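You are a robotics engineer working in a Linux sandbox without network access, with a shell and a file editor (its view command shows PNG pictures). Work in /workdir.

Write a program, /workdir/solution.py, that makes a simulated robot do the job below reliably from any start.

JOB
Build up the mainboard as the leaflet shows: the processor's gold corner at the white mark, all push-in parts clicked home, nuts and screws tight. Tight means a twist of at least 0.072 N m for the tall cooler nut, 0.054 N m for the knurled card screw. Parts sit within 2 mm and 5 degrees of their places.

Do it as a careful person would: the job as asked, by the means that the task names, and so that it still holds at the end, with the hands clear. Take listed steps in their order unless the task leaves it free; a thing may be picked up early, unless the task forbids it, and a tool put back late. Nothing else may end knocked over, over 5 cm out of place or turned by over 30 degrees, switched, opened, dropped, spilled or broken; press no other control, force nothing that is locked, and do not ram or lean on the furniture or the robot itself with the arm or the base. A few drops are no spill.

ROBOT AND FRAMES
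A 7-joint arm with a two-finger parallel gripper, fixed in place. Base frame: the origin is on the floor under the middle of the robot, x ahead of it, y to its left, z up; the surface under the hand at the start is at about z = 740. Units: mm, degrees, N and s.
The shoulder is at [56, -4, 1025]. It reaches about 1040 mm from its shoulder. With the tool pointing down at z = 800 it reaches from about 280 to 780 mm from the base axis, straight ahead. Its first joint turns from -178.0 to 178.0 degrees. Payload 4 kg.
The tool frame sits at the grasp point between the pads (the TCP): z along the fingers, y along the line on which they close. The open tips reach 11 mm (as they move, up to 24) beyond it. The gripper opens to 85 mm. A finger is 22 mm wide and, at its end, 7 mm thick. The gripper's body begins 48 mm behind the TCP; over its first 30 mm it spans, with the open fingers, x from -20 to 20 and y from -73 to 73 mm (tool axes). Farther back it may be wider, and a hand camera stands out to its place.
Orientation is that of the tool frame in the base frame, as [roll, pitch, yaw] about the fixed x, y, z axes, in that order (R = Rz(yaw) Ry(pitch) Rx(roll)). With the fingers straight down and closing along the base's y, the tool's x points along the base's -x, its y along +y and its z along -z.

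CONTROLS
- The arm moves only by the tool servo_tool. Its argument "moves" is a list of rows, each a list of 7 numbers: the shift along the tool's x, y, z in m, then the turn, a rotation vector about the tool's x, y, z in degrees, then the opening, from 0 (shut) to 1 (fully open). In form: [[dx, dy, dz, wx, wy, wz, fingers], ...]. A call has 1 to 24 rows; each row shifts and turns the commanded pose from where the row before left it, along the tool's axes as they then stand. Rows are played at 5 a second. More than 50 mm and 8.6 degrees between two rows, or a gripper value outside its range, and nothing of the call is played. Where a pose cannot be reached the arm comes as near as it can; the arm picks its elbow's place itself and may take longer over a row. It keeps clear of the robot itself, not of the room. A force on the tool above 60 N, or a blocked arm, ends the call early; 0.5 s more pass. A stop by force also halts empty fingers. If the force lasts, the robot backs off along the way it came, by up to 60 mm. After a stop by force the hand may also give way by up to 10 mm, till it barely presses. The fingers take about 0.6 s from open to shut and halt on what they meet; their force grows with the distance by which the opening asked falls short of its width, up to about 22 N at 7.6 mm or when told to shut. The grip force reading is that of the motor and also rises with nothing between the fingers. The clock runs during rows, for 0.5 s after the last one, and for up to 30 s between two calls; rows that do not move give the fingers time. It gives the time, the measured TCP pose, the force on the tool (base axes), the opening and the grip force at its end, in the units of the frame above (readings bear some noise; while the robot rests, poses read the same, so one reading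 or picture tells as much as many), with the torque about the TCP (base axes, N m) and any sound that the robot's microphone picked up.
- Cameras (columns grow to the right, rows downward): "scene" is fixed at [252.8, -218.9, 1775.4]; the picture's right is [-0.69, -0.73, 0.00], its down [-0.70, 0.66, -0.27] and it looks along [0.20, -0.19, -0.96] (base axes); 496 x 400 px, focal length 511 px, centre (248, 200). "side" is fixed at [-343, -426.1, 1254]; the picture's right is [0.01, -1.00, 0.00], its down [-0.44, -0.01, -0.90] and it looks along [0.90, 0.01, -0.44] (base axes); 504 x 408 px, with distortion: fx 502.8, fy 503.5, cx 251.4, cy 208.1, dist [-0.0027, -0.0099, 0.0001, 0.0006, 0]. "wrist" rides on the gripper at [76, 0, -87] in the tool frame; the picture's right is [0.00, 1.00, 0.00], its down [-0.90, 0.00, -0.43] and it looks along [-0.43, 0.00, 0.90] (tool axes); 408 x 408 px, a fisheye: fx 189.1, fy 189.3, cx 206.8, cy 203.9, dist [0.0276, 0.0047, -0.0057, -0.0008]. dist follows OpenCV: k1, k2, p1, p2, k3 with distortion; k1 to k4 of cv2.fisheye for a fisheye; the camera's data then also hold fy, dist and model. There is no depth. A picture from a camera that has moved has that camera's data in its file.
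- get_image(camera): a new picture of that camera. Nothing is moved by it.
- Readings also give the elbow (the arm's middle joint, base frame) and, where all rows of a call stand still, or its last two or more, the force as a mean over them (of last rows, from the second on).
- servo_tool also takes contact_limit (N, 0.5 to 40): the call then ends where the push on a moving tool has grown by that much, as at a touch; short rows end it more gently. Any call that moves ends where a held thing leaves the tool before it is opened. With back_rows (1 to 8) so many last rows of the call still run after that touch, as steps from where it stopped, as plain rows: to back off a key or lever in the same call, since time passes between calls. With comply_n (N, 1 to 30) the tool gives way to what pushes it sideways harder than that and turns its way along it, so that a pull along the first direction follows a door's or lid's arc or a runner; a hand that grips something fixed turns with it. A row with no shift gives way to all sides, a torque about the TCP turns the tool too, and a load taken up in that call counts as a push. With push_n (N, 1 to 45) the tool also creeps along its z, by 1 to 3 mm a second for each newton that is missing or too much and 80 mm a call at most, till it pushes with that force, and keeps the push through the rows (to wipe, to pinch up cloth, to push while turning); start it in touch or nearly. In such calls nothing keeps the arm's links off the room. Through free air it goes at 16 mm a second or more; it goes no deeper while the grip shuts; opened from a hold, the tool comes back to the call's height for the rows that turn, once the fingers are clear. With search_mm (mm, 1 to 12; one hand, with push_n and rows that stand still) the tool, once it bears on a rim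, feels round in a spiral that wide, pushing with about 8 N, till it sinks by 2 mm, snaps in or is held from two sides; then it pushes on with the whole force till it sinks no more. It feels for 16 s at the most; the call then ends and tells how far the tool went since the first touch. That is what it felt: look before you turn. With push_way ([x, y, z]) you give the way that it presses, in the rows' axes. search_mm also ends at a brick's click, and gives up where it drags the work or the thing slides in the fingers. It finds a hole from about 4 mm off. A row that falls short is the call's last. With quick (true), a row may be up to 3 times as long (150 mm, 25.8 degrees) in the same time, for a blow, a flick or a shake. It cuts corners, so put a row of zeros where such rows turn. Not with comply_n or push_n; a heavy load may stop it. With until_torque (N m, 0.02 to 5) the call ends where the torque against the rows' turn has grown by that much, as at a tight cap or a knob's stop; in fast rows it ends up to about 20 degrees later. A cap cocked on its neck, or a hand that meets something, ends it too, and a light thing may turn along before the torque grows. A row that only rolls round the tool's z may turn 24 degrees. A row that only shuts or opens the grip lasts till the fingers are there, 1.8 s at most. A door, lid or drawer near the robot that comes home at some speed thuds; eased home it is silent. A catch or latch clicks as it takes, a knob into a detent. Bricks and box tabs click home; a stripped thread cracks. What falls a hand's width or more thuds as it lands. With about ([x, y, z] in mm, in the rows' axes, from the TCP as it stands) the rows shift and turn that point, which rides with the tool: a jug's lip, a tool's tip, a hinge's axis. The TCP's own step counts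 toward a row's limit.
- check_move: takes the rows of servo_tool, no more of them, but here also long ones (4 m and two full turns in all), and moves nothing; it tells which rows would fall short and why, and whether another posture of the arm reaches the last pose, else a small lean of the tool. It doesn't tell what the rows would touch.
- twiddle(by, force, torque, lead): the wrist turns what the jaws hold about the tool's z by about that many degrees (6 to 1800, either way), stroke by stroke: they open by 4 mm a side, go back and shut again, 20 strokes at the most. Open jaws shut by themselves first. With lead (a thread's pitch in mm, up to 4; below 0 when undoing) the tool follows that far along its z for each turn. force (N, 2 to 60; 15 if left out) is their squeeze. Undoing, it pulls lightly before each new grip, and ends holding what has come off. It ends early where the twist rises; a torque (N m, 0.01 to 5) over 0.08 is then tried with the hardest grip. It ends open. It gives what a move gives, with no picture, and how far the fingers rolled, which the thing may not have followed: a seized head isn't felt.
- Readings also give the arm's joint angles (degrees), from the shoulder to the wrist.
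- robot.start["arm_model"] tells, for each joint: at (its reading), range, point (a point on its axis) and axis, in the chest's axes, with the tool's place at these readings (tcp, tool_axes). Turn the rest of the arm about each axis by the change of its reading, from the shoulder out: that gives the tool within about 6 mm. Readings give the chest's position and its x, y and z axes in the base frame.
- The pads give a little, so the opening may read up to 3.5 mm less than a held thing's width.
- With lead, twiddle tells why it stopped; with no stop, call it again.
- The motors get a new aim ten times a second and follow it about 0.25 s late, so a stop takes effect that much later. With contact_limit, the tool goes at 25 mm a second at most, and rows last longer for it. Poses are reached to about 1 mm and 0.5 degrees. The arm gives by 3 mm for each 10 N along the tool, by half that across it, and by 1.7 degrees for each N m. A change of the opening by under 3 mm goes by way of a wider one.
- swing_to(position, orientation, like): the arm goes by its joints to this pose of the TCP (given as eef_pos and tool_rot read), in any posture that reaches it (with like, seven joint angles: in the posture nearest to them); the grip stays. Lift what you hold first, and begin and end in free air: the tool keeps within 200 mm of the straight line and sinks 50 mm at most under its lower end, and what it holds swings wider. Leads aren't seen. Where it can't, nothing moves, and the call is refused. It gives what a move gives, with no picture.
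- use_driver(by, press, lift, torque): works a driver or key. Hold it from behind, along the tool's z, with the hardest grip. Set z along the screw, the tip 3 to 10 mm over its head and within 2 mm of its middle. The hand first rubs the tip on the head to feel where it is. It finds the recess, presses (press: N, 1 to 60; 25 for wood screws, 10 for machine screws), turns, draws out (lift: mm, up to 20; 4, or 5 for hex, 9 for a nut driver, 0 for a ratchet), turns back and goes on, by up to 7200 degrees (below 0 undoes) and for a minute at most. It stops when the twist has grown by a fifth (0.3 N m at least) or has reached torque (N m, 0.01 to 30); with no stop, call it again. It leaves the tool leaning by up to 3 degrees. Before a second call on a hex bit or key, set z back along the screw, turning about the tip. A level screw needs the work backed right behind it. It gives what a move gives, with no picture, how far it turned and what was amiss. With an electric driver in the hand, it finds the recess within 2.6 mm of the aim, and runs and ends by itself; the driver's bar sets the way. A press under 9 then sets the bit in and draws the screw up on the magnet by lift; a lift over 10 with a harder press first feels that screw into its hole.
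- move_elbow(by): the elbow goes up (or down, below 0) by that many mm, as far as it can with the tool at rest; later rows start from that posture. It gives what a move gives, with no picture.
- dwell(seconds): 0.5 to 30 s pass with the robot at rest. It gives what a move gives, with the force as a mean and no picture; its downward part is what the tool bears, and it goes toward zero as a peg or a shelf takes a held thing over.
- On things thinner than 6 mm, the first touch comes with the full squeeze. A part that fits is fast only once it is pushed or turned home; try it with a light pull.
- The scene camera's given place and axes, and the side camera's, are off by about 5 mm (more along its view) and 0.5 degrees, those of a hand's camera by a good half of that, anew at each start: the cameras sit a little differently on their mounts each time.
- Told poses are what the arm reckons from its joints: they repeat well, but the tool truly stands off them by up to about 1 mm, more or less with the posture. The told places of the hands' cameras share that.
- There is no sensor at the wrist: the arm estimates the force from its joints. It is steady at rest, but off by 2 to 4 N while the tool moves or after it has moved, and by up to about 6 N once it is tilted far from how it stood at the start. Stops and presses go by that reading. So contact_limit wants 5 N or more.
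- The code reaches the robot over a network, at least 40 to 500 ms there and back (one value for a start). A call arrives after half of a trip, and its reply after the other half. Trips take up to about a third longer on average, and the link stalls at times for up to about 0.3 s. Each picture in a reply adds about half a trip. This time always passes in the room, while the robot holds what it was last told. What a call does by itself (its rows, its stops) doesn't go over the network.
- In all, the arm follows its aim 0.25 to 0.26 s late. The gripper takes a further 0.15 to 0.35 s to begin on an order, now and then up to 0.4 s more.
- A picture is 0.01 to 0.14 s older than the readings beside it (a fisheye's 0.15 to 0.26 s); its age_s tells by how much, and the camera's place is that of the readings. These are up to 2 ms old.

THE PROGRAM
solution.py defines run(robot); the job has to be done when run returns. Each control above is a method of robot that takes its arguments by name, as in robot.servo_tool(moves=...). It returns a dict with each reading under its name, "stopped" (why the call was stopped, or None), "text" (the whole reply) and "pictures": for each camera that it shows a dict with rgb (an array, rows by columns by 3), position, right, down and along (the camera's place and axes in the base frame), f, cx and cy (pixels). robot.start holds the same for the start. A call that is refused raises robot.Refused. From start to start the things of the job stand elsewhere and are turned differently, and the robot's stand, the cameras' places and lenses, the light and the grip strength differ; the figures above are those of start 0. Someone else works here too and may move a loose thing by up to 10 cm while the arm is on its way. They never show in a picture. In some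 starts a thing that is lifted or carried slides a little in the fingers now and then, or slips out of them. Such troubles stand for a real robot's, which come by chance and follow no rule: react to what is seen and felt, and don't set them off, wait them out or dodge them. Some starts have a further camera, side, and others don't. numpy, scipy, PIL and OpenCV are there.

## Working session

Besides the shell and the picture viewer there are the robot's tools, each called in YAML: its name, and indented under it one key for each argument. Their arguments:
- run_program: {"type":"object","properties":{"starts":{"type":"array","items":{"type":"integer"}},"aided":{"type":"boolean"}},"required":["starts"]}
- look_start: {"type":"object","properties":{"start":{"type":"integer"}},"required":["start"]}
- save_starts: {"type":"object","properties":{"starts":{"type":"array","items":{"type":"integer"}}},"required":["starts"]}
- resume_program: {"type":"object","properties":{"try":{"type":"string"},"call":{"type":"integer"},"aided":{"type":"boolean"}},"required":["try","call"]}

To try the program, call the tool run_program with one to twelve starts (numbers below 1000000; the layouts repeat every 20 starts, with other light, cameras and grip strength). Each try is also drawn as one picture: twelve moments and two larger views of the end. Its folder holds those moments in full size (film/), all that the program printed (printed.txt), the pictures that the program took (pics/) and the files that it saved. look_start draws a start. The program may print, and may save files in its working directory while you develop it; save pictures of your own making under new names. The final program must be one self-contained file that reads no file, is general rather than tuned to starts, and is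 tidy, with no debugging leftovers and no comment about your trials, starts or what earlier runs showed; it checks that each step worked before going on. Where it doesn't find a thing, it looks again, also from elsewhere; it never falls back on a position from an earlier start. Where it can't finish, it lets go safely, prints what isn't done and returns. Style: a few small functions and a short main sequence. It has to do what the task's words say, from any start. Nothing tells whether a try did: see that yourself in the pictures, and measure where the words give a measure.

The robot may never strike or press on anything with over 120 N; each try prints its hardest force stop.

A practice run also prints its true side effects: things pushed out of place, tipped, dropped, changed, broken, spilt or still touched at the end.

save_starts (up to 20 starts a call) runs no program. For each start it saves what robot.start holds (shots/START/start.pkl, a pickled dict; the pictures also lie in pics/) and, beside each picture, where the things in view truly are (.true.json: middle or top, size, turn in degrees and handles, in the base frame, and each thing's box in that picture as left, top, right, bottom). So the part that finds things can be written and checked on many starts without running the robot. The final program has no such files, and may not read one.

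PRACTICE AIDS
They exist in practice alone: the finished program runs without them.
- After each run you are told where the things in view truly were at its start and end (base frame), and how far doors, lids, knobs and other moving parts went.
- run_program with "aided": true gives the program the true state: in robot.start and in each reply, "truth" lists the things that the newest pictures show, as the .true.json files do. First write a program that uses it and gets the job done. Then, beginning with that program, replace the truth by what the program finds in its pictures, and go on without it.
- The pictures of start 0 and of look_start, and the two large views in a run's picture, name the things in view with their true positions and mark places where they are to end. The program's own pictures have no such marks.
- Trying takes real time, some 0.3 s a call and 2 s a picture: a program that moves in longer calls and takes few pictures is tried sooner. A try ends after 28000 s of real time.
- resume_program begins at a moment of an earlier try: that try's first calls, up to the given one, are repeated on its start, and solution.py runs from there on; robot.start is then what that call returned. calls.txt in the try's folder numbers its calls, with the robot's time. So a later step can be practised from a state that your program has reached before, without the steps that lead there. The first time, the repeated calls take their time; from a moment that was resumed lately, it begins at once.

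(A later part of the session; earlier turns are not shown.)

run_program:
  starts: [60,61,62,63,64,65,66,67,68,69,70,71]
  aided: true

```text
start 60: the program ran to its end; ended at 317 s after 168 calls; force stops 0; side effects: none; picture: runs/013_start60/film.png
truly, at the start (base frame, mm): processor middle [226.0, -580.0, 763.0], turned -135.0 degrees; processor heat sink middle [560.0, -167.0, 757.0], turned -136.0 degrees; coin cell middle [288.0, -528.0, 763.0], turned -135.0 degrees; beeper middle [417.0, -505.0, 758.0], turned -14.0 degrees; tall cooler nut middle [242.0, -411.0, 759.0], turned -170.0 degrees; tall cooler nut middle [180.0, -435.0, 759.0], turned 159.0 degrees; small cooler fan middle [716.0, -157.0, 747.0], turned 141.0 degrees; square chipset heat sink middle [558.0, -65.0, 748.0], turned -154.0 degrees; long regulator heat sink middle [443.0, -147.0, 751.0], turned -8.0 degrees; long memory card middle [367.0, -633.0, 763.0], turned -133.0 degrees; long memory card middle [390.0, -655.0, 763.0], turned -133.0 degrees; long memory card middle [414.0, -677.0, 763.0], turned -133.0 degrees; graphics card middle [708.0, -334.0, 785.0], turned -22.0 degrees; knurled card screw middle [321.0, -460.0, 751.0], turned -151.0 degrees; network card middle [373.0, -281.0, 761.0], turned -68.0 degrees; knurled card screw middle [287.0, -586.0, 746.0], turned 45.0 degrees
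truly, at the end (base frame, mm): processor middle [226.0, -580.0, 763.0], turned -135.0 degrees; processor heat sink middle [560.0, -167.0, 757.0], turned -136.0 degrees; coin cell middle [288.0, -528.0, 763.0], turned -135.0 degrees; beeper middle [417.0, -505.0, 758.0], turned -14.0 degrees; tall cooler nut middle [242.0, -411.0, 759.0], turned -170.0 degrees; tall cooler nut middle [180.0, -435.0, 759.0], turned 159.0 degrees; small cooler fan middle [716.0, -157.0, 747.0], turned 141.0 degrees; square chipset heat sink middle [558.0, -65.0, 748.0], turned -154.0 degrees; long regulator heat sink middle [443.0, -147.0, 751.0], turned -8.0 degrees; long memory card middle [367.0, -633.0, 763.0], turned -133.0 degrees; long memory card middle [390.0, -655.0, 763.0], turned -133.0 degrees; long memory card middle [414.0, -677.0, 763.0], turned -133.0 degrees; graphics card middle [708.0, -334.0, 785.0], turned -22.0 degrees; knurled card screw middle [321.0, -460.0, 751.0], turned -151.0 degrees; network card middle [373.0, -281.0, 761.0], turned -68.0 degrees; knurled card screw middle [287.0, -586.0, 746.0], turned 45.0 degrees

start 61: the program ran to its end; ended at 334 s after 169 calls; force stops 0; side effects: none; picture: runs/013_start61/film.png
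truly, at the start (base frame, mm): processor middle [105.0, -635.0, 763.0], turned -130.0 degrees; processor heat sink middle [374.0, -192.0, 757.0], turned 28.0 degrees; coin cell middle [162.0, -578.0, 763.0], turned -130.0 degrees; beeper middle [259.0, -530.0, 748.0], turned -51.0 degrees; tall cooler nut middle [117.0, -409.0, 759.0], turned -126.0 degrees; tall cooler nut middle [58.0, -452.0, 759.0], turned -106.0 degrees; small cooler fan middle [587.0, -184.0, 747.0], turned -135.0 degrees; square chipset heat sink middle [730.0, -324.0, 748.0], turned -175.0 degrees; long regulator heat sink middle [485.0, -106.0, 751.0], turned 56.0 degrees; long memory card middle [209.0, -691.0, 763.0], turned -138.0 degrees; long memory card middle [230.0, -715.0, 763.0], turned -138.0 degrees; long memory card middle [251.0, -739.0, 763.0], turned -138.0 degrees; graphics card middle [491.0, -342.0, 758.0], turned -153.0 degrees; knurled card screw middle [197.0, -499.0, 751.0], turned 49.0 degrees; network card middle [585.0, -247.0, 761.0], turned 56.0 degrees; knurled card screw middle [114.0, -570.0, 757.0], turned -130.0 degrees
truly, at the end (base frame, mm): processor middle [105.0, -635.0, 763.0], turned -130.0 degrees; processor heat sink middle [374.0, -192.0, 757.0], turned 28.0 degrees; coin cell middle [162.0, -578.0, 763.0], turned -130.0 degrees; beeper middle [259.0, -530.0, 748.0], turned -51.0 degrees; tall cooler nut middle [117.0, -409.0, 759.0], turned -126.0 degrees; tall cooler nut middle [58.0, -452.0, 759.0], turned -106.0 degrees; small cooler fan middle [587.0, -184.0, 747.0], turned -135.0 degrees; square chipset heat sink middle [730.0, -324.0, 748.0], turned -175.0 degrees; long regulator heat sink middle [485.0, -106.0, 751.0], turned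 56.0 degrees; long memory card middle [209.0, -691.0, 763.0], turned -138.0 degrees; long memory card middle [230.0, -715.0, 763.0], turned -138.0 degrees; long memory card middle [251.0, -739.0, 763.0], turned -138.0 degrees; graphics card middle [491.0, -342.0, 758.0], turned -153.0 degrees; knurled card screw middle [197.0, -499.0, 751.0], turned 49.0 degrees; network card middle [585.0, -247.0, 761.0], turned 56.0 degrees; knurled card screw middle [114.0, -570.0, 757.0], turned -130.0 degrees

start 62: the program ran to its end; ended at 309 s after 166 calls; force stops 0; side effects: none; picture: runs/013_start62/film.png
truly, at the start (base frame, mm): processor middle [74.0, -598.0, 763.0], turned -140.0 degrees; processor heat sink middle [464.0, -42.0, 757.0], turned 133.0 degrees; coin cell middle [140.0, -551.0, 763.0], turned -140.0 degrees; beeper middle [-3.0, -557.0, 760.0], turned -74.0 degrees; tall cooler nut middle [141.0, -333.0, 759.0], turned 134.0 degrees; tall cooler nut middle [81.0, -389.0, 759.0], turned 175.0 degrees; small cooler fan middle [439.0, -201.0, 747.0], turned -50.0 degrees; square chipset heat sink middle [614.0, -177.0, 748.0], turned 142.0 degrees; long regulator heat sink middle [314.0, -136.0, 751.0], turned 84.0 degrees; long memory card middle [225.0, -639.0, 763.0], turned -164.0 degrees; long memory card middle [234.0, -669.0, 763.0], turned -164.0 degrees; long memory card middle [243.0, -700.0, 763.0], turned -164.0 degrees; graphics card middle [370.0, -392.0, 770.0], turned 48.0 degrees; knurled card screw middle [244.0, -506.0, 754.0], turned -115.0 degrees; network card middle [550.0, -250.0, 756.0], turned -55.0 degrees; knurled card screw middle [114.0, -409.0, 751.0], turned -78.0 degrees
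truly, at the end (base frame, mm): processor middle [74.0, -598.0, 763.0], turned -140.0 degrees; processor heat sink middle [464.0, -42.0, 757.0], turned 133.0 degrees; coin cell middle [140.0, -551.0, 763.0], turned -140.0 degrees; beeper middle [-3.0, -557.0, 760.0], turned -74.0 degrees; tall cooler nut middle [141.0, -333.0, 759.0], turned 134.0 degrees; tall cooler nut middle [81.0, -389.0, 759.0], turned 175.0 degrees; small cooler fan middle [439.0, -201.0, 747.0], turned -50.0 degrees; square chipset heat sink middle [614.0, -177.0, 748.0], turned 142.0 degrees; long regulator heat sink middle [314.0, -136.0, 751.0], turned 84.0 degrees; long memory card middle [225.0, -639.0, 763.0], turned -164.0 degrees; long memory card middle [234.0, -669.0, 763.0], turned -164.0 degrees; long memory card middle [243.0, -700.0, 763.0], turned -164.0 degrees; graphics card middle [370.0, -392.0, 770.0], turned 48.0 degrees; knurled card screw middle [244.0, -506.0, 754.0], turned -115.0 degrees; network card middle [550.0, -250.0, 756.0], turned -55.0 degrees; knurled card screw middle [114.0, -409.0, 751.0], turned -78.0 degrees

start 63: the program ran to its end; ended at 356 s after 172 calls; force stops 0; side effects: none; picture: runs/013_start63/film.png
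truly, at the start (base frame, mm): processor middle [56.0, -632.0, 763.0], turned -133.0 degrees; processor heat sink middle [384.0, -180.0, 757.0], turned -130.0 degrees; coin cell middle [115.0, -578.0, 763.0], turned -133.0 degrees; beeper middle [100.0, -757.0, 747.0], turned -114.0 degrees; tall cooler nut middle [57.0, -439.0, 759.0], turned -38.0 degrees; tall cooler nut middle [-58.0, -499.0, 759.0], turned -8.0 degrees; small cooler fan middle [632.0, -401.0, 747.0], turned 80.0 degrees; square chipset heat sink middle [485.0, -121.0, 748.0], turned 97.0 degrees; long regulator heat sink middle [159.0, -316.0, 751.0], turned -161.0 degrees; long memory card middle [165.0, -672.0, 763.0], turned -134.0 degrees; long memory card middle [188.0, -694.0, 763.0], turned -134.0 degrees; long memory card middle [211.0, -716.0, 763.0], turned -134.0 degrees; graphics card middle [454.0, -507.0, 751.0], turned -40.0 degrees; knurled card screw middle [98.0, -535.0, 757.0], turned -133.0 degrees; network card middle [399.0, -339.0, 758.0], turned -147.0 degrees; knurled card screw middle [68.0, -568.0, 757.0], turned -133.0 degrees
truly, at the end (base frame, mm): processor middle [56.0, -632.0, 763.0], turned -133.0 degrees; processor heat sink middle [384.0, -180.0, 757.0], turned -130.0 degrees; coin cell middle [115.0, -578.0, 763.0], turned -133.0 degrees; beeper middle [100.0, -757.0, 747.0], turned -114.0 degrees; tall cooler nut middle [57.0, -439.0, 759.0], turned -38.0 degrees; tall cooler nut middle [-58.0, -499.0, 759.0], turned -8.0 degrees; small cooler fan middle [632.0, -401.0, 747.0], turned 80.0 degrees; square chipset heat sink middle [485.0, -121.0, 748.0], turned 97.0 degrees; long regulator heat sink middle [159.0, -316.0, 751.0], turned -161.0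 degrees; long memory card middle [165.0, -672.0, 763.0], turned -134.0 degrees; long memory card middle [188.0, -694.0, 763.0], turned -134.0 degrees; long memory card middle [211.0, -716.0, 763.0], turned -134.0 degrees; graphics card middle [454.0, -507.0, 751.0], turned -40.0 degrees; knurled card screw middle [98.0, -535.0, 757.0], turned -133.0 degrees; network card middle [399.0, -339.0, 758.0], turned -147.0 degrees; knurled card screw middle [68.0, -568.0, 757.0], turned -133.0 degrees

start 64: the program ran to its end; ended at 320 s after 170 calls; force stops 0; side effects: none; picture: runs/013_start64/film.png
truly, at the start (base frame, mm): processor middle [87.0, -675.0, 763.0], turned -135.0 degrees; processor heat sink middle [417.0, -208.0, 757.0], turned -129.0 degrees; coin cell middle [148.0, -623.0, 763.0], turned -135.0 degrees; beeper middle [51.0, -726.0, 747.0], turned 52.0 degrees; tall cooler nut middle [54.0, -514.0, 759.0], turned -57.0 degrees; tall cooler nut middle [88.0, -471.0, 759.0], turned -107.0 degrees; small cooler fan middle [572.0, -256.0, 747.0], turned 129.0 degrees; square chipset heat sink middle [674.0, -353.0, 748.0], turned -88.0 degrees; long regulator heat sink middle [278.0, -215.0, 751.0], turned 62.0 degrees; long memory card middle [157.0, -707.0, 763.0], turned -137.0 degrees; long memory card middle [179.0, -730.0, 763.0], turned -137.0 degrees; long memory card middle [201.0, -754.0, 763.0], turned -137.0 degrees; graphics card middle [303.0, -568.0, 761.0], turned -135.0 degrees; knurled card screw middle [179.0, -506.0, 754.0], turned 125.0 degrees; network card middle [232.0, -350.0, 760.0], turned -54.0 degrees; knurled card screw middle [100.0, -611.0, 757.0], turned -135.0 degrees
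truly, at the end (base frame, mm): processor middle [87.0, -675.0, 763.0], turned -135.0 degrees; processor heat sink middle [417.0, -208.0, 757.0], turned -129.0 degrees; coin cell middle [148.0, -623.0, 763.0], turned -135.0 degrees; beeper middle [51.0, -726.0, 747.0], turned 52.0 degrees; tall cooler nut middle [54.0, -514.0, 759.0], turned -57.0 degrees; tall cooler nut middle [88.0, -471.0, 759.0], turned -107.0 degrees; small cooler fan middle [572.0, -256.0, 747.0], turned 129.0 degrees; square chipset heat sink middle [674.0, -353.0, 748.0], turned -88.0 degrees; long regulator heat sink middle [278.0, -215.0, 751.0], turned 62.0 degrees; long memory card middle [157.0, -707.0, 763.0], turned -137.0 degrees; long memory card middle [179.0, -730.0, 763.0], turned -137.0 degrees; long memory card middle [201.0, -754.0, 763.0], turned -137.0 degrees; graphics card middle [303.0, -568.0, 761.0], turned -135.0 degrees; knurled card screw middle [179.0, -506.0, 754.0], turned 125.0 degrees; network card middle [232.0, -350.0, 760.0], turned -54.0 degrees; knurled card screw middle [100.0, -611.0, 757.0], turned -135.0 degrees

start 65: the program ran to its end; ended at 355 s after 172 calls; force stops 0; side effects: none; picture: runs/013_start65/film.png
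truly, at the start (base frame, mm): processor middle [120.0, -544.0, 763.0], turned -135.0 degrees; processor heat sink middle [456.0, -110.0, 757.0], turned -135.0 degrees; coin cell middle [182.0, -493.0, 763.0], turned -135.0 degrees; beeper middle [241.0, -240.0, 747.0], turned -81.0 degrees; tall cooler nut middle [177.0, -284.0, 759.0], turned 157.0 degrees; tall cooler nut middle [139.0, -310.0, 759.0], turned -48.0 degrees; small cooler fan middle [544.0, -37.0, 747.0], turned -73.0 degrees; square chipset heat sink middle [731.0, -264.0, 748.0], turned -92.0 degrees; long regulator heat sink middle [472.0, 0.0, 751.0], turned 66.0 degrees; long memory card middle [173.0, -604.0, 763.0], turned -129.0 degrees; long memory card middle [198.0, -624.0, 763.0], turned -129.0 degrees; long memory card middle [223.0, -644.0, 763.0], turned -129.0 degrees; graphics card middle [403.0, -290.0, 767.0], turned 142.0 degrees; knurled card screw middle [170.0, -407.0, 751.0], turned 102.0 degrees; network card middle [320.0, -158.0, 750.0], turned -52.0 degrees; knurled card screw middle [89.0, -393.0, 751.0], turned 23.0 degrees
truly, at the end (base frame, mm): processor middle [120.0, -544.0, 763.0], turned -135.0 degrees; processor heat sink middle [456.0, -110.0, 757.0], turned -135.0 degrees; coin cell middle [182.0, -493.0, 763.0], turned -135.0 degrees; beeper middle [241.0, -240.0, 747.0], turned -81.0 degrees; tall cooler nut middle [177.0, -284.0, 759.0], turned 157.0 degrees; tall cooler nut middle [139.0, -310.0, 759.0], turned -48.0 degrees; small cooler fan middle [544.0, -37.0, 747.0], turned -73.0 degrees; square chipset heat sink middle [731.0, -264.0, 748.0], turned -92.0 degrees; long regulator heat sink middle [472.0, 0.0, 751.0], turned 66.0 degrees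; long memory card middle [173.0, -604.0, 763.0], turned -129.0 degrees; long memory card middle [198.0, -624.0, 763.0], turned -129.0 degrees; long memory card middle [223.0, -644.0, 763.0], turned -129.0 degrees; graphics card middle [403.0, -290.0, 767.0], turned 142.0 degrees; knurled card screw middle [170.0, -407.0, 751.0], turned 102.0 degrees; network card middle [320.0, -158.0, 750.0], turned -52.0 degrees; knurled card screw middle [89.0, -393.0, 751.0], turned 23.0 degrees

start 66: the program ran to its end; ended at 297 s after 169 calls; force stops 0; side effects: none; picture: runs/013_start66/film.png
truly, at the start (base frame, mm): processor middle [158.0, -635.0, 763.0], turned -139.0 degrees; processor heat sink middle [528.0, -183.0, 757.0], turned -133.0 degrees; coin cell middle [223.0, -588.0, 763.0], turned -139.0 degrees; tall cooler nut middle [260.0, -368.0, 759.0], turned 7.0 degrees; tall cooler nut middle [160.0, -416.0, 759.0], turned -73.0 degrees; small cooler fan middle [685.0, -185.0, 747.0], turned 80.0 degrees; square chipset heat sink middle [753.0, -287.0, 748.0], turned -144.0 degrees; long regulator heat sink middle [564.0, -69.0, 751.0], turned -41.0 degrees; long memory card middle [280.0, -680.0, 763.0], turned -131.0 degrees; long memory card middle [304.0, -701.0, 763.0], turned -131.0 degrees; long memory card middle [328.0, -723.0, 763.0], turned -131.0 degrees; graphics card middle [403.0, -461.0, 771.0], turned 129.0 degrees; knurled card screw middle [286.0, -472.0, 754.0], turned 82.0 degrees; network card middle [566.0, -356.0, 758.0], turned -135.0 degrees; knurled card screw middle [303.0, -555.0, 751.0], turned 41.0 degrees; small parts rack middle [168.0, -578.0, 750.0], turned -139.0 degrees
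truly, at the end (base frame, mm): processor middle [158.0, -635.0, 763.0], turned -139.0 degrees; processor heat sink middle [528.0, -183.0, 757.0], turned -133.0 degrees; coin cell middle [223.0, -588.0, 763.0], turned -139.0 degrees; tall cooler nut middle [260.0, -368.0, 759.0], turned 7.0 degrees; tall cooler nut middle [160.0, -416.0, 759.0], turned -73.0 degrees; small cooler fan middle [685.0, -185.0, 747.0], turned 80.0 degrees; square chipset heat sink middle [753.0, -287.0, 748.0], turned -144.0 degrees; long regulator heat sink middle [564.0, -69.0, 751.0], turned -41.0 degrees; long memory card middle [280.0, -680.0, 763.0], turned -131.0 degrees; long memory card middle [304.0, -701.0, 763.0], turned -131.0 degrees; long memory card middle [328.0, -723.0, 763.0], turned -131.0 degrees; graphics card middle [403.0, -461.0, 771.0], turned 129.0 degrees; knurled card screw middle [286.0, -472.0, 754.0], turned 82.0 degrees; network card middle [566.0, -356.0, 758.0], turned -135.0 degrees; knurled card screw middle [303.0, -555.0, 751.0], turned 41.0 degrees; small parts rack middle [168.0, -578.0, 750.0], turned -139.0 degrees

start 67: the program ran to its end; ended at 304 s after 171 calls; force stops 0; side effects: none; picture: runs/013_start67/film.png
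truly, at the start (base frame, mm): processor middle [191.0, -615.0, 763.0], turned -135.0 degrees; processor heat sink middle [507.0, -161.0, 757.0], turned -151.0 degrees; coin cell middle [252.0, -564.0, 763.0], turned -135.0 degrees; beeper middle [170.0, -470.0, 747.0], turned -138.0 degrees; tall cooler nut middle [213.0, -454.0, 759.0], turned -51.0 degrees; tall cooler nut middle [175.0, -521.0, 763.0], turned -135.0 degrees; small cooler fan middle [373.0, -238.0, 747.0], turned 15.0 degrees; square chipset heat sink middle [710.0, -422.0, 748.0], turned -145.0 degrees; long regulator heat sink middle [687.0, -172.0, 751.0], turned -16.0 degrees; long memory card middle [284.0, -688.0, 763.0], turned -110.0 degrees; long memory card middle [314.0, -699.0, 763.0], turned -110.0 degrees; long memory card middle [344.0, -710.0, 763.0], turned -110.0 degrees; graphics card middle [538.0, -374.0, 763.0], turned 53.0 degrees; knurled card screw middle [264.0, -494.0, 751.0], turned -171.0 degrees; network card middle [704.0, -241.0, 749.0], turned -139.0 degrees; knurled card screw middle [247.0, -605.0, 757.0], turned 100.0 degrees
truly, at the end (base frame, mm): processor middle [191.0, -615.0, 763.0], turned -135.0 degrees; processor heat sink middle [507.0, -161.0, 757.0], turned -151.0 degrees; coin cell middle [252.0, -564.0, 763.0], turned -135.0 degrees; beeper middle [170.0, -470.0, 747.0], turned -138.0 degrees; tall cooler nut middle [213.0, -454.0, 759.0], turned -51.0 degrees; tall cooler nut middle [175.0, -521.0, 763.0], turned -135.0 degrees; small cooler fan middle [373.0, -238.0, 747.0], turned 15.0 degrees; square chipset heat sink middle [710.0, -422.0, 748.0], turned -145.0 degrees; long regulator heat sink middle [687.0, -172.0, 751.0], turned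 -16.0 degrees; long memory card middle [284.0, -688.0, 763.0], turned -110.0 degrees; long memory card middle [314.0, -699.0, 763.0], turned -110.0 degrees; long memory card middle [344.0, -710.0, 763.0], turned -110.0 degrees; graphics card middle [538.0, -374.0, 763.0], turned 53.0 degrees; knurled card screw middle [264.0, -494.0, 751.0], turned -171.0 degrees; network card middle [704.0, -241.0, 749.0], turned -139.0 degrees; knurled card screw middle [247.0, -605.0, 757.0], turned 100.0 degrees

start 68: the program ran to its end; ended at 304 s after 172 calls; force stops 0; side effects: none; picture: runs/013_start68/film.png
truly, at the start (base frame, mm): processor middle [120.0, -615.0, 763.0], turned -135.0 degrees; processor heat sink middle [444.0, -169.0, 757.0], turned -135.0 degrees; coin cell middle [182.0, -564.0, 763.0], turned -135.0 degrees; beeper middle [-15.0, -598.0, 747.0], turned -16.0 degrees; tall cooler nut middle [83.0, -438.0, 759.0], turned 56.0 degrees; tall cooler nut middle [153.0, -423.0, 759.0], turned 148.0 degrees; small cooler fan middle [645.0, -212.0, 747.0], turned -97.0 degrees; square chipset heat sink middle [435.0, -79.0, 748.0], turned -9.0 degrees; long regulator heat sink middle [345.0, -200.0, 751.0], turned -40.0 degrees; long memory card middle [202.0, -670.0, 763.0], turned -124.0 degrees; long memory card middle [229.0, -688.0, 763.0], turned -124.0 degrees; long memory card middle [255.0, -706.0, 763.0], turned -124.0 degrees; graphics card middle [553.0, -286.0, 761.0], turned 130.0 degrees; knurled card screw middle [226.0, -532.0, 751.0], turned -177.0 degrees; network card middle [356.0, -338.0, 765.0], turned 135.0 degrees; knurled card screw middle [134.0, -552.0, 757.0], turned -135.0 degrees
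truly, at the end (base frame, mm): processor middle [120.0, -615.0, 763.0], turned -135.0 degrees; processor heat sink middle [444.0, -169.0, 757.0], turned -135.0 degrees; coin cell middle [182.0, -564.0, 763.0], turned -135.0 degrees; beeper middle [-15.0, -598.0, 747.0], turned -16.0 degrees; tall cooler nut middle [83.0, -438.0, 759.0], turned 56.0 degrees; tall cooler nut middle [153.0, -423.0, 759.0], turned 148.0 degrees; small cooler fan middle [645.0, -212.0, 747.0], turned -97.0 degrees; square chipset heat sink middle [435.0, -79.0, 748.0], turned -9.0 degrees; long regulator heat sink middle [345.0, -200.0, 751.0], turned -40.0 degrees; long memory card middle [202.0, -670.0, 763.0], turned -124.0 degrees; long memory card middle [229.0, -688.0, 763.0], turned -124.0 degrees; long memory card middle [255.0, -706.0, 763.0], turned -124.0 degrees; graphics card middle [553.0, -286.0, 761.0], turned 130.0 degrees; knurled card screw middle [226.0, -532.0, 751.0], turned -177.0 degrees; network card middle [356.0, -338.0, 765.0], turned 135.0 degrees; knurled card screw middle [134.0, -552.0, 757.0], turned -135.0 degrees

start 69: the program ran to its end; ended at 339 s after 172 calls; force stops 0; side effects: none; picture: runs/013_start69/film.png
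truly, at the start (base frame, mm): processor middle [40.0, -641.0, 763.0], turned -130.0 degrees; processor heat sink middle [433.0, -142.0, 757.0], turned 36.0 degrees; coin cell middle [96.0, -584.0, 763.0], turned -130.0 degrees; beeper middle [320.0, -358.0, 758.0], turned 57.0 degrees; tall cooler nut middle [62.0, -437.0, 759.0], turned -173.0 degrees; tall cooler nut middle [-47.0, -489.0, 759.0], turned 22.0 degrees; small cooler fan middle [648.0, -418.0, 747.0], turned -135.0 degrees; square chipset heat sink middle [526.0, -172.0, 748.0], turned 18.0 degrees; long regulator heat sink middle [267.0, -198.0, 751.0], turned -178.0 degrees; long memory card middle [187.0, -686.0, 763.0], turned -155.0 degrees; long memory card middle [200.0, -715.0, 763.0], turned -155.0 degrees; long memory card middle [214.0, -744.0, 763.0], turned -155.0 degrees; graphics card middle [577.0, -378.0, 747.0], turned 67.0 degrees; knurled card screw middle [77.0, -542.0, 757.0], turned -130.0 degrees; network card middle [427.0, -419.0, 756.0], turned 39.0 degrees; knurled card screw middle [48.0, -577.0, 757.0], turned -130.0 degrees
truly, at the end (base frame, mm): processor middle [40.0, -641.0, 763.0], turned -130.0 degrees; processor heat sink middle [433.0, -142.0, 757.0], turned 36.0 degrees; coin cell middle [96.0, -584.0, 763.0], turned -130.0 degrees; beeper middle [320.0, -358.0, 758.0], turned 57.0 degrees; tall cooler nut middle [62.0, -437.0, 759.0], turned -173.0 degrees; tall cooler nut middle [-47.0, -489.0, 759.0], turned 22.0 degrees; small cooler fan middle [648.0, -418.0, 747.0], turned -135.0 degrees; square chipset heat sink middle [526.0, -172.0, 748.0], turned 18.0 degrees; long regulator heat sink middle [267.0, -198.0, 751.0], turned -178.0 degrees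; long memory card middle [187.0, -686.0, 763.0], turned -155.0 degrees; long memory card middle [200.0, -715.0, 763.0], turned -155.0 degrees; long memory card middle [214.0, -744.0, 763.0], turned -155.0 degrees; graphics card middle [577.0, -378.0, 747.0], turned 67.0 degrees; knurled card screw middle [77.0, -542.0, 757.0], turned -130.0 degrees; network card middle [427.0, -419.0, 756.0], turned 39.0 degrees; knurled card screw middle [48.0, -577.0, 757.0], turned -130.0 degrees

start 70: the program ran to its end; ended at 311 s after 171 calls; force stops 0; side effects: none; picture: runs/013_start70/film.png
truly, at the start (base frame, mm): processor middle [144.0, -550.0, 763.0], turned -134.0 degrees; processor heat sink middle [453.0, -56.0, 757.0], turned -140.0 degrees; coin cell middle [205.0, -498.0, 763.0], turned -134.0 degrees; beeper middle [444.0, -322.0, 758.0], turned 122.0 degrees; tall cooler nut middle [206.0, -377.0, 759.0], turned -30.0 degrees; tall cooler nut middle [145.0, -321.0, 759.0], turned 71.0 degrees; small cooler fan middle [612.0, -55.0, 747.0], turned 49.0 degrees; square chipset heat sink middle [740.0, -313.0, 748.0], turned -66.0 degrees; long regulator heat sink middle [549.0, 16.0, 751.0], turned 110.0 degrees; long memory card middle [266.0, -542.0, 763.0], turned -146.0 degrees; long memory card middle [284.0, -569.0, 763.0], turned -146.0 degrees; long memory card middle [301.0, -595.0, 763.0], turned -146.0 degrees; graphics card middle [560.0, -314.0, 770.0], turned 152.0 degrees; knurled card screw middle [218.0, -444.0, 757.0], turned -5.0 degrees; network card middle [329.0, -127.0, 749.0], turned -158.0 degrees; knurled card screw middle [158.0, -487.0, 757.0], turned -134.0 degrees
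truly, at the end (base frame, mm): processor middle [144.0, -550.0, 763.0], turned -134.0 degrees; processor heat sink middle [453.0, -56.0, 757.0], turned -140.0 degrees; coin cell middle [205.0, -498.0, 763.0], turned -134.0 degrees; beeper middle [444.0, -322.0, 758.0], turned 122.0 degrees; tall cooler nut middle [206.0, -377.0, 759.0], turned -30.0 degrees; tall cooler nut middle [145.0, -321.0, 759.0], turned 71.0 degrees; small cooler fan middle [612.0, -55.0, 747.0], turned 49.0 degrees; square chipset heat sink middle [740.0, -313.0, 748.0], turned -66.0 degrees; long regulator heat sink middle [549.0, 16.0, 751.0], turned 110.0 degrees; long memory card middle [266.0, -542.0, 763.0], turned -146.0 degrees; long memory card middle [284.0, -569.0, 763.0], turned -146.0 degrees; long memory card middle [301.0, -595.0, 763.0], turned -146.0 degrees; graphics card middle [560.0, -314.0, 770.0], turned 152.0 degrees; knurled card screw middle [218.0, -444.0, 757.0], turned -5.0 degrees; network card middle [329.0, -127.0, 749.0], turned -158.0 degrees; knurled card screw middle [158.0, -487.0, 757.0], turned -134.0 degrees

start 71: the program ran to its end; ended at 309 s after 174 calls; force stops 0; side effects: none; picture: runs/013_start71/film.png
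truly, at the start (base frame, mm): processor middle [120.0, -544.0, 763.0], turned -135.0 degrees; processor heat sink middle [453.0, -112.0, 757.0], turned -129.0 degrees; coin cell middle [182.0, -493.0, 763.0], turned -135.0 degrees; beeper middle [61.0, -366.0, 747.0], turned -145.0 degrees; tall cooler nut middle [136.0, -419.0, 763.0], turned -135.0 degrees; tall cooler nut middle [102.0, -355.0, 759.0], turned 163.0 degrees; small cooler fan middle [597.0, -129.0, 747.0], turned -126.0 degrees; square chipset heat sink middle [501.0, 2.0, 748.0], turned -132.0 degrees; long regulator heat sink middle [381.0, -74.0, 751.0], turned 24.0 degrees; long memory card middle [237.0, -620.0, 763.0], turned -113.0 degrees; long memory card middle [267.0, -633.0, 763.0], turned -113.0 degrees; long memory card middle [296.0, -645.0, 763.0], turned -113.0 degrees; graphics card middle [666.0, -316.0, 753.0], turned 137.0 degrees; knurled card screw middle [258.0, -494.0, 751.0], turned -71.0 degrees; network card middle [344.0, -195.0, 752.0], turned 110.0 degrees; knurled card screw middle [134.0, -481.0, 757.0], turned -135.0 degrees
truly, at the end (base frame, mm): processor middle [120.0, -544.0, 763.0], turned -135.0 degrees; processor heat sink middle [453.0, -112.0, 757.0], turned -129.0 degrees; coin cell middle [182.0, -493.0, 763.0], turned -135.0 degrees; beeper middle [61.0, -366.0, 747.0], turned -145.0 degrees; tall cooler nut middle [136.0, -419.0, 763.0], turned -135.0 degrees; tall cooler nut middle [102.0, -355.0, 759.0], turned 163.0 degrees; small cooler fan middle [597.0, -129.0, 747.0], turned -126.0 degrees; square chipset heat sink middle [501.0, 2.0, 748.0], turned -132.0 degrees; long regulator heat sink middle [381.0, -74.0, 751.0], turned 24.0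 degrees; long memory card middle [237.0, -620.0, 763.0], turned -113.0 degrees; long memory card middle [267.0, -633.0, 763.0], turned -113.0 degrees; long memory card middle [296.0, -645.0, 763.0], turned -113.0 degrees; graphics card middle [666.0, -316.0, 753.0], turned 137.0 degrees; knurled card screw middle [258.0, -494.0, 751.0], turned -71.0 degrees; network card middle [344.0, -195.0, 752.0], turned 110.0 degrees; knurled card screw middle [134.0, -481.0, 757.0], turned -135.0 degrees
```

run_program:
  starts: [72,73,74,75,76,77,78,79]
  aided: true

```text
start 72: the program ran to its end; ended at 302 s after 173 calls; force stops 0; side effects: none; picture: runs/014_start72/film.png
truly, at the start (base frame, mm): processor middle [97.0, -645.0, 763.0], turned -138.0 degrees; processor heat sink middle [451.0, -126.0, 757.0], turned 55.0 degrees; coin cell middle [161.0, -597.0, 763.0], turned -138.0 degrees; beeper middle [267.0, -547.0, 747.0], turned 66.0 degrees; tall cooler nut middle [192.0, -412.0, 762.0], turned -178.0 degrees; tall cooler nut middle [18.0, -517.0, 759.0], turned 73.0 degrees; small cooler fan middle [568.0, -170.0, 747.0], turned -108.0 degrees; square chipset heat sink middle [660.0, -244.0, 748.0], turned -127.0 degrees; long regulator heat sink middle [287.0, -240.0, 751.0], turned -148.0 degrees; long memory card middle [200.0, -665.0, 763.0], turned -124.0 degrees; long memory card middle [226.0, -683.0, 763.0], turned -124.0 degrees; long memory card middle [253.0, -701.0, 763.0], turned -124.0 degrees; graphics card middle [346.0, -456.0, 778.0], turned 120.0 degrees; knurled card screw middle [157.0, -477.0, 751.0], turned -180.0 degrees; network card middle [637.0, -320.0, 754.0], turned -137.0 degrees; knurled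 card screw middle [114.0, -582.0, 757.0], turned -138.0 degrees
truly, at the end (base frame, mm): processor middle [97.0, -645.0, 763.0], turned -138.0 degrees; processor heat sink middle [451.0, -126.0, 757.0], turned 55.0 degrees; coin cell middle [161.0, -597.0, 763.0], turned -138.0 degrees; beeper middle [267.0, -547.0, 747.0], turned 66.0 degrees; tall cooler nut middle [192.0, -412.0, 762.0], turned -178.0 degrees; tall cooler nut middle [18.0, -517.0, 759.0], turned 73.0 degrees; small cooler fan middle [568.0, -170.0, 747.0], turned -108.0 degrees; square chipset heat sink middle [660.0, -244.0, 748.0], turned -127.0 degrees; long regulator heat sink middle [287.0, -240.0, 751.0], turned -148.0 degrees; long memory card middle [200.0, -665.0, 763.0], turned -124.0 degrees; long memory card middle [226.0, -683.0, 763.0], turned -124.0 degrees; long memory card middle [253.0, -701.0, 763.0], turned -124.0 degrees; graphics card middle [346.0, -456.0, 778.0], turned 120.0 degrees; knurled card screw middle [157.0, -477.0, 751.0], turned -180.0 degrees; network card middle [637.0, -320.0, 754.0], turned -137.0 degrees; knurled card screw middle [114.0, -582.0, 757.0], turned -138.0 degrees

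start 73: the program ran to its end; ended at 340 s after 167 calls; force stops 0; side effects: none; picture: runs/014_start73/film.png
truly, at the start (base frame, mm): processor middle [200.0, -524.0, 763.0], turned -143.0 degrees; processor heat sink middle [562.0, -74.0, 757.0], turned -135.0 degrees; coin cell middle [268.0, -481.0, 763.0], turned -143.0 degrees; beeper middle [299.0, -251.0, 747.0], turned -151.0 degrees; tall cooler nut middle [260.0, -265.0, 759.0], turned 94.0 degrees; tall cooler nut middle [159.0, -343.0, 759.0], turned 5.0 degrees; small cooler fan middle [528.0, -6.0, 747.0], turned 153.0 degrees; square chipset heat sink middle [714.0, -102.0, 748.0], turned 74.0 degrees; long regulator heat sink middle [401.0, -119.0, 751.0], turned -40.0 degrees; long memory card middle [319.0, -561.0, 763.0], turned -132.0 degrees; long memory card middle [342.0, -583.0, 763.0], turned -132.0 degrees; long memory card middle [366.0, -604.0, 763.0], turned -132.0 degrees; graphics card middle [402.0, -253.0, 763.0], turned 75.0 degrees; knurled card screw middle [259.0, -436.0, 757.0], turned -143.0 degrees; network card middle [504.0, -301.0, 770.0], turned -36.0 degrees; knurled card screw middle [223.0, -463.0, 757.0], turned -143.0 degrees
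truly, at the end (base frame, mm): processor middle [200.0, -524.0, 763.0], turned -143.0 degrees; processor heat sink middle [562.0, -74.0, 757.0], turned -135.0 degrees; coin cell middle [268.0, -481.0, 763.0], turned -143.0 degrees; beeper middle [299.0, -251.0, 747.0], turned -151.0 degrees; tall cooler nut middle [260.0, -265.0, 759.0], turned 94.0 degrees; tall cooler nut middle [159.0, -343.0, 759.0], turned 5.0 degrees; small cooler fan middle [528.0, -6.0, 747.0], turned 153.0 degrees; square chipset heat sink middle [714.0, -102.0, 748.0], turned 74.0 degrees; long regulator heat sink middle [401.0, -119.0, 751.0], turned -40.0 degrees; long memory card middle [319.0, -561.0, 763.0], turned -132.0 degrees; long memory card middle [342.0, -583.0, 763.0], turned -132.0 degrees; long memory card middle [366.0, -604.0, 763.0], turned -132.0 degrees; graphics card middle [402.0, -253.0, 763.0], turned 75.0 degrees; knurled card screw middle [259.0, -436.0, 757.0], turned -143.0 degrees; network card middle [504.0, -301.0, 770.0], turned -36.0 degrees; knurled card screw middle [223.0, -463.0, 757.0], turned -143.0 degrees

start 74: the program ran to its end; ended at 291 s after 172 calls; force stops 0; side effects: none; picture: runs/014_start74/film.png
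truly, at the start (base frame, mm): processor middle [90.0, -642.0, 763.0], turned -138.0 degrees; processor heat sink middle [465.0, -131.0, 757.0], turned 20.0 degrees; coin cell middle [154.0, -593.0, 763.0], turned -138.0 degrees; beeper middle [313.0, -554.0, 758.0], turned -57.0 degrees; tall cooler nut middle [111.0, -428.0, 759.0], turned -79.0 degrees; tall cooler nut middle [79.0, -547.0, 763.0], turned -138.0 degrees; small cooler fan middle [355.0, -205.0, 747.0], turned -177.0 degrees; square chipset heat sink middle [734.0, -321.0, 748.0], turned -96.0 degrees; long regulator heat sink middle [270.0, -262.0, 751.0], turned 75.0 degrees; long memory card middle [178.0, -678.0, 763.0], turned -127.0 degrees; long memory card middle [203.0, -698.0, 763.0], turned -127.0 degrees; long memory card middle [229.0, -717.0, 763.0], turned -127.0 degrees; graphics card middle [546.0, -295.0, 760.0], turned -64.0 degrees; knurled card screw middle [239.0, -538.0, 751.0], turned -49.0 degrees; network card middle [345.0, -455.0, 776.0], turned 39.0 degrees; knurled card screw middle [108.0, -579.0, 757.0], turned -138.0 degrees
truly, at the end (base frame, mm): processor middle [90.0, -642.0, 763.0], turned -138.0 degrees; processor heat sink middle [465.0, -131.0, 757.0], turned 20.0 degrees; coin cell middle [154.0, -593.0, 763.0], turned -138.0 degrees; beeper middle [313.0, -554.0, 758.0], turned -57.0 degrees; tall cooler nut middle [111.0, -428.0, 759.0], turned -79.0 degrees; tall cooler nut middle [79.0, -547.0, 763.0], turned -138.0 degrees; small cooler fan middle [355.0, -205.0, 747.0], turned -177.0 degrees; square chipset heat sink middle [734.0, -321.0, 748.0], turned -96.0 degrees; long regulator heat sink middle [270.0, -262.0, 751.0], turned 75.0 degrees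; long memory card middle [178.0, -678.0, 763.0], turned -127.0 degrees; long memory card middle [203.0, -698.0, 763.0], turned -127.0 degrees; long memory card middle [229.0, -717.0, 763.0], turned -127.0 degrees; graphics card middle [538.0, -298.0, 759.0], turned -60.0 degrees; knurled card screw middle [239.0, -538.0, 751.0], turned -49.0 degrees; network card middle [345.0, -455.0, 776.0], turned 39.0 degrees; knurled card screw middle [108.0, -579.0, 757.0], turned -138.0 degrees

start 75: the program ran to its end; ended at 342 s after 167 calls; force stops 0; side effects: none; picture: runs/014_start75/film.png
truly, at the start (base frame, mm): processor middle [75.0, -690.0, 763.0], turned -138.0 degrees; processor heat sink middle [400.0, -274.0, 757.0], turned -142.0 degrees; coin cell middle [139.0, -642.0, 763.0], turned -138.0 degrees; beeper middle [260.0, -812.0, 747.0], turned -23.0 degrees; tall cooler nut middle [103.0, -480.0, 759.0], turned 79.0 degrees; tall cooler nut middle [64.0, -596.0, 763.0], turned -138.0 degrees; small cooler fan middle [597.0, -259.0, 747.0], turned 110.0 degrees; square chipset heat sink middle [487.0, -168.0, 748.0], turned 36.0 degrees; long regulator heat sink middle [181.0, -436.0, 751.0], turned -125.0 degrees; long memory card middle [217.0, -691.0, 763.0], turned -134.0 degrees; long memory card middle [240.0, -714.0, 763.0], turned -134.0 degrees; long memory card middle [263.0, -736.0, 763.0], turned -134.0 degrees; graphics card middle [345.0, -340.0, 753.0], turned 169.0 degrees; knurled card screw middle [223.0, -611.0, 746.0], turned -51.0 degrees; network card middle [547.0, -541.0, 775.0], turned -166.0 degrees; knurled card screw middle [92.0, -628.0, 757.0], turned -138.0 degrees
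truly, at the end (base frame, mm): processor middle [75.0, -690.0, 763.0], turned -138.0 degrees; processor heat sink middle [400.0, -274.0, 757.0], turned -142.0 degrees; coin cell middle [139.0, -642.0, 763.0], turned -138.0 degrees; beeper middle [260.0, -812.0, 747.0], turned -23.0 degrees; tall cooler nut middle [103.0, -480.0, 759.0], turned 79.0 degrees; tall cooler nut middle [64.0, -596.0, 763.0], turned -138.0 degrees; small cooler fan middle [597.0, -259.0, 747.0], turned 110.0 degrees; square chipset heat sink middle [487.0, -168.0, 748.0], turned 36.0 degrees; long regulator heat sink middle [181.0, -436.0, 751.0], turned -125.0 degrees; long memory card middle [217.0, -691.0, 763.0], turned -134.0 degrees; long memory card middle [240.0, -714.0, 763.0], turned -134.0 degrees; long memory card middle [263.0, -736.0, 763.0], turned -134.0 degrees; graphics card middle [345.0, -340.0, 753.0], turned 169.0 degrees; knurled card screw middle [223.0, -611.0, 746.0], turned -51.0 degrees; network card middle [547.0, -541.0, 775.0], turned -166.0 degrees; knurled card screw middle [92.0, -628.0, 757.0], turned -138.0 degrees

start 76: the program ran to its end; ended at 307 s after 168 calls; force stops 0; side effects: none; picture: runs/014_start76/film.png
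truly, at the start (base frame, mm): processor middle [111.0, -640.0, 763.0], turned -138.0 degrees; processor heat sink middle [425.0, -144.0, 757.0], turned -132.0 degrees; coin cell middle [175.0, -592.0, 763.0], turned -138.0 degrees; beeper middle [44.0, -677.0, 747.0], turned -41.0 degrees; tall cooler nut middle [160.0, -395.0, 759.0], turned -117.0 degrees; tall cooler nut middle [66.0, -469.0, 759.0], turned 144.0 degrees; small cooler fan middle [560.0, -148.0, 747.0], turned 121.0 degrees; square chipset heat sink middle [653.0, -271.0, 748.0], turned -157.0 degrees; long regulator heat sink middle [359.0, -227.0, 751.0], turned -21.0 degrees; long memory card middle [209.0, -679.0, 763.0], turned -138.0 degrees; long memory card middle [231.0, -703.0, 763.0], turned -138.0 degrees; long memory card middle [252.0, -727.0, 763.0], turned -138.0 degrees; graphics card middle [413.0, -462.0, 766.0], turned -67.0 degrees; knurled card screw middle [241.0, -542.0, 751.0], turned 132.0 degrees; network card middle [459.0, -296.0, 756.0], turned -155.0 degrees; knurled card screw middle [129.0, -578.0, 757.0], turned -138.0 degrees
truly, at the end (base frame, mm): processor middle [111.0, -640.0, 763.0], turned -138.0 degrees; processor heat sink middle [425.0, -144.0, 757.0], turned -132.0 degrees; coin cell middle [175.0, -592.0, 763.0], turned -138.0 degrees; beeper middle [44.0, -677.0, 747.0], turned -41.0 degrees; tall cooler nut middle [160.0, -395.0, 759.0], turned -117.0 degrees; tall cooler nut middle [66.0, -469.0, 759.0], turned 144.0 degrees; small cooler fan middle [560.0, -148.0, 747.0], turned 121.0 degrees; square chipset heat sink middle [653.0, -271.0, 748.0], turned -157.0 degrees; long regulator heat sink middle [359.0, -227.0, 751.0], turned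 -21.0 degrees; long memory card middle [209.0, -679.0, 763.0], turned -138.0 degrees; long memory card middle [231.0, -703.0, 763.0], turned -138.0 degrees; long memory card middle [252.0, -727.0, 763.0], turned -138.0 degrees; graphics card middle [413.0, -462.0, 766.0], turned -67.0 degrees; knurled card screw middle [241.0, -542.0, 751.0], turned 132.0 degrees; network card middle [459.0, -296.0, 756.0], turned -155.0 degrees; knurled card screw middle [129.0, -578.0, 757.0], turned -138.0 degrees

start 77: the program ran to its end; ended at 332 s after 174 calls; force stops 0; side effects: none; picture: runs/014_start77/film.png
truly, at the start (base frame, mm): processor middle [194.0, -620.0, 763.0], turned -133.0 degrees; processor heat sink middle [492.0, -181.0, 757.0], turned -126.0 degrees; coin cell middle [254.0, -566.0, 763.0], turned -133.0 degrees; beeper middle [85.0, -537.0, 747.0], turned -28.0 degrees; tall cooler nut middle [151.0, -441.0, 759.0], turned -19.0 degrees; tall cooler nut middle [188.0, -420.0, 759.0], turned -178.0 degrees; small cooler fan middle [564.0, -64.0, 747.0], turned 32.0 degrees; square chipset heat sink middle [639.0, -460.0, 748.0], turned 136.0 degrees; long regulator heat sink middle [438.0, -140.0, 751.0], turned 45.0 degrees; long memory card middle [309.0, -685.0, 763.0], turned -131.0 degrees; long memory card middle [333.0, -706.0, 763.0], turned -131.0 degrees; long memory card middle [357.0, -728.0, 763.0], turned -131.0 degrees; graphics card middle [419.0, -500.0, 776.0], turned 83.0 degrees; knurled card screw middle [283.0, -353.0, 751.0], turned -39.0 degrees; network card middle [654.0, -216.0, 753.0], turned -119.0 degrees; knurled card screw middle [206.0, -556.0, 757.0], turned -133.0 degrees
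truly, at the end (base frame, mm): processor middle [194.0, -620.0, 763.0], turned -133.0 degrees; processor heat sink middle [492.0, -181.0, 757.0], turned -126.0 degrees; coin cell middle [254.0, -566.0, 763.0], turned -133.0 degrees; beeper middle [85.0, -537.0, 747.0], turned -28.0 degrees; tall cooler nut middle [151.0, -441.0, 759.0], turned -19.0 degrees; tall cooler nut middle [188.0, -420.0, 759.0], turned -178.0 degrees; small cooler fan middle [564.0, -64.0, 747.0], turned 32.0 degrees; square chipset heat sink middle [639.0, -460.0, 748.0], turned 136.0 degrees; long regulator heat sink middle [438.0, -140.0, 751.0], turned 45.0 degrees; long memory card middle [309.0, -685.0, 763.0], turned -131.0 degrees; long memory card middle [333.0, -706.0, 763.0], turned -131.0 degrees; long memory card middle [357.0, -728.0, 763.0], turned -131.0 degrees; graphics card middle [419.0, -500.0, 776.0], turned 83.0 degrees; knurled card screw middle [283.0, -353.0, 751.0], turned -39.0 degrees; network card middle [654.0, -216.0, 753.0], turned -119.0 degrees; knurled card screw middle [206.0, -556.0, 757.0], turned -133.0 degrees

start 78: the program ran to its end; ended at 294 s after 167 calls; force stops 0; side effects: none; picture: runs/014_start78/film.png
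truly, at the start (base frame, mm): processor middle [85.0, -580.0, 763.0], turned -135.0 degrees; processor heat sink middle [374.0, -155.0, 757.0], turned -53.0 degrees; coin cell middle [146.0, -528.0, 763.0], turned -135.0 degrees; beeper middle [322.0, -578.0, 750.0], turned 45.0 degrees; tall cooler nut middle [110.0, -368.0, 759.0], turned 63.0 degrees; tall cooler nut middle [-24.0, -466.0, 759.0], turned -34.0 degrees; small cooler fan middle [468.0, -80.0, 747.0], turned -113.0 degrees; square chipset heat sink middle [698.0, -296.0, 748.0], turned -33.0 degrees; long regulator heat sink middle [275.0, -186.0, 751.0], turned 161.0 degrees; long memory card middle [140.0, -631.0, 763.0], turned -143.0 degrees; long memory card middle [159.0, -656.0, 763.0], turned -143.0 degrees; long memory card middle [179.0, -682.0, 763.0], turned -143.0 degrees; graphics card middle [553.0, -138.0, 756.0], turned 157.0 degrees; knurled card screw middle [175.0, -436.0, 754.0], turned -113.0 degrees; network card middle [539.0, -377.0, 755.0], turned 66.0 degrees; knurled card screw middle [99.0, -516.0, 757.0], turned -135.0 degrees
truly, at the end (base frame, mm): processor middle [85.0, -580.0, 763.0], turned -135.0 degrees; processor heat sink middle [397.0, -115.0, 757.0], turned -55.0 degrees; coin cell middle [146.0, -528.0, 763.0], turned -135.0 degrees; beeper middle [322.0, -578.0, 750.0], turned 45.0 degrees; tall cooler nut middle [110.0, -368.0, 759.0], turned 63.0 degrees; tall cooler nut middle [-24.0, -466.0, 759.0], turned -34.0 degrees; small cooler fan middle [468.0, -80.0, 747.0], turned -113.0 degrees; square chipset heat sink middle [698.0, -296.0, 748.0], turned -33.0 degrees; long regulator heat sink middle [275.0, -186.0, 751.0], turned 161.0 degrees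; long memory card middle [140.0, -631.0, 763.0], turned -143.0 degrees; long memory card middle [159.0, -656.0, 763.0], turned -143.0 degrees; long memory card middle [179.0, -682.0, 763.0], turned -143.0 degrees; graphics card middle [553.0, -138.0, 756.0], turned 157.0 degrees; knurled card screw middle [175.0, -436.0, 754.0], turned -113.0 degrees; network card middle [539.0, -377.0, 755.0], turned 66.0 degrees; knurled card screw middle [99.0, -516.0, 757.0], turned -135.0 degrees

start 79: the program ran to its end; ended at 338 s after 174 calls; force stops 0; side effects: none; picture: runs/014_start79/film.png
truly, at the start (base frame, mm): processor middle [181.0, -529.0, 763.0], turned -140.0 degrees; processor heat sink middle [428.0, -109.0, 757.0], turned -92.0 degrees; coin cell middle [247.0, -483.0, 763.0], turned -140.0 degrees; beeper middle [256.0, -231.0, 747.0], turned 110.0 degrees; tall cooler nut middle [261.0, -273.0, 759.0], turned -38.0 degrees; tall cooler nut middle [173.0, -434.0, 763.0], turned -140.0 degrees; small cooler fan middle [569.0, -88.0, 747.0], turned 158.0 degrees; square chipset heat sink middle [880.0, -266.0, 748.0], turned -61.0 degrees; long regulator heat sink middle [623.0, 10.0, 751.0], turned -172.0 degrees; long memory card middle [378.0, -572.0, 763.0], turned -140.0 degrees; long memory card middle [398.0, -596.0, 763.0], turned -140.0 degrees; long memory card middle [419.0, -621.0, 763.0], turned -140.0 degrees; graphics card middle [725.0, -334.0, 747.0], turned 41.0 degrees; knurled card screw middle [258.0, -319.0, 751.0], turned 90.0 degrees; network card middle [467.0, -368.0, 787.0], turned 167.0 degrees; knurled card screw middle [200.0, -467.0, 757.0], turned -140.0 degrees
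truly, at the end (base frame, mm): processor middle [181.0, -529.0, 763.0], turned -140.0 degrees; processor heat sink middle [428.0, -109.0, 757.0], turned -92.0 degrees; coin cell middle [247.0, -483.0, 763.0], turned -140.0 degrees; beeper middle [256.0, -231.0, 747.0], turned 110.0 degrees; tall cooler nut middle [261.0, -273.0, 759.0], turned -38.0 degrees; tall cooler nut middle [173.0, -434.0, 763.0], turned -140.0 degrees; small cooler fan middle [569.0, -88.0, 747.0], turned 158.0 degrees; square chipset heat sink middle [880.0, -266.0, 748.0], turned -61.0 degrees; long regulator heat sink middle [623.0, 10.0, 751.0], turned -172.0 degrees; long memory card middle [378.0, -572.0, 763.0], turned -140.0 degrees; long memory card middle [398.0, -596.0, 763.0], turned -140.0 degrees; long memory card middle [419.0, -621.0, 763.0], turned -140.0 degrees; graphics card middle [725.0, -334.0, 747.0], turned 41.0 degrees; knurled card screw middle [258.0, -319.0, 751.0], turned 90.0 degrees; network card middle [467.0, -368.0, 787.0], turned 167.0 degrees; knurled card screw middle [200.0, -467.0, 757.0], turned -140.0 degrees
```

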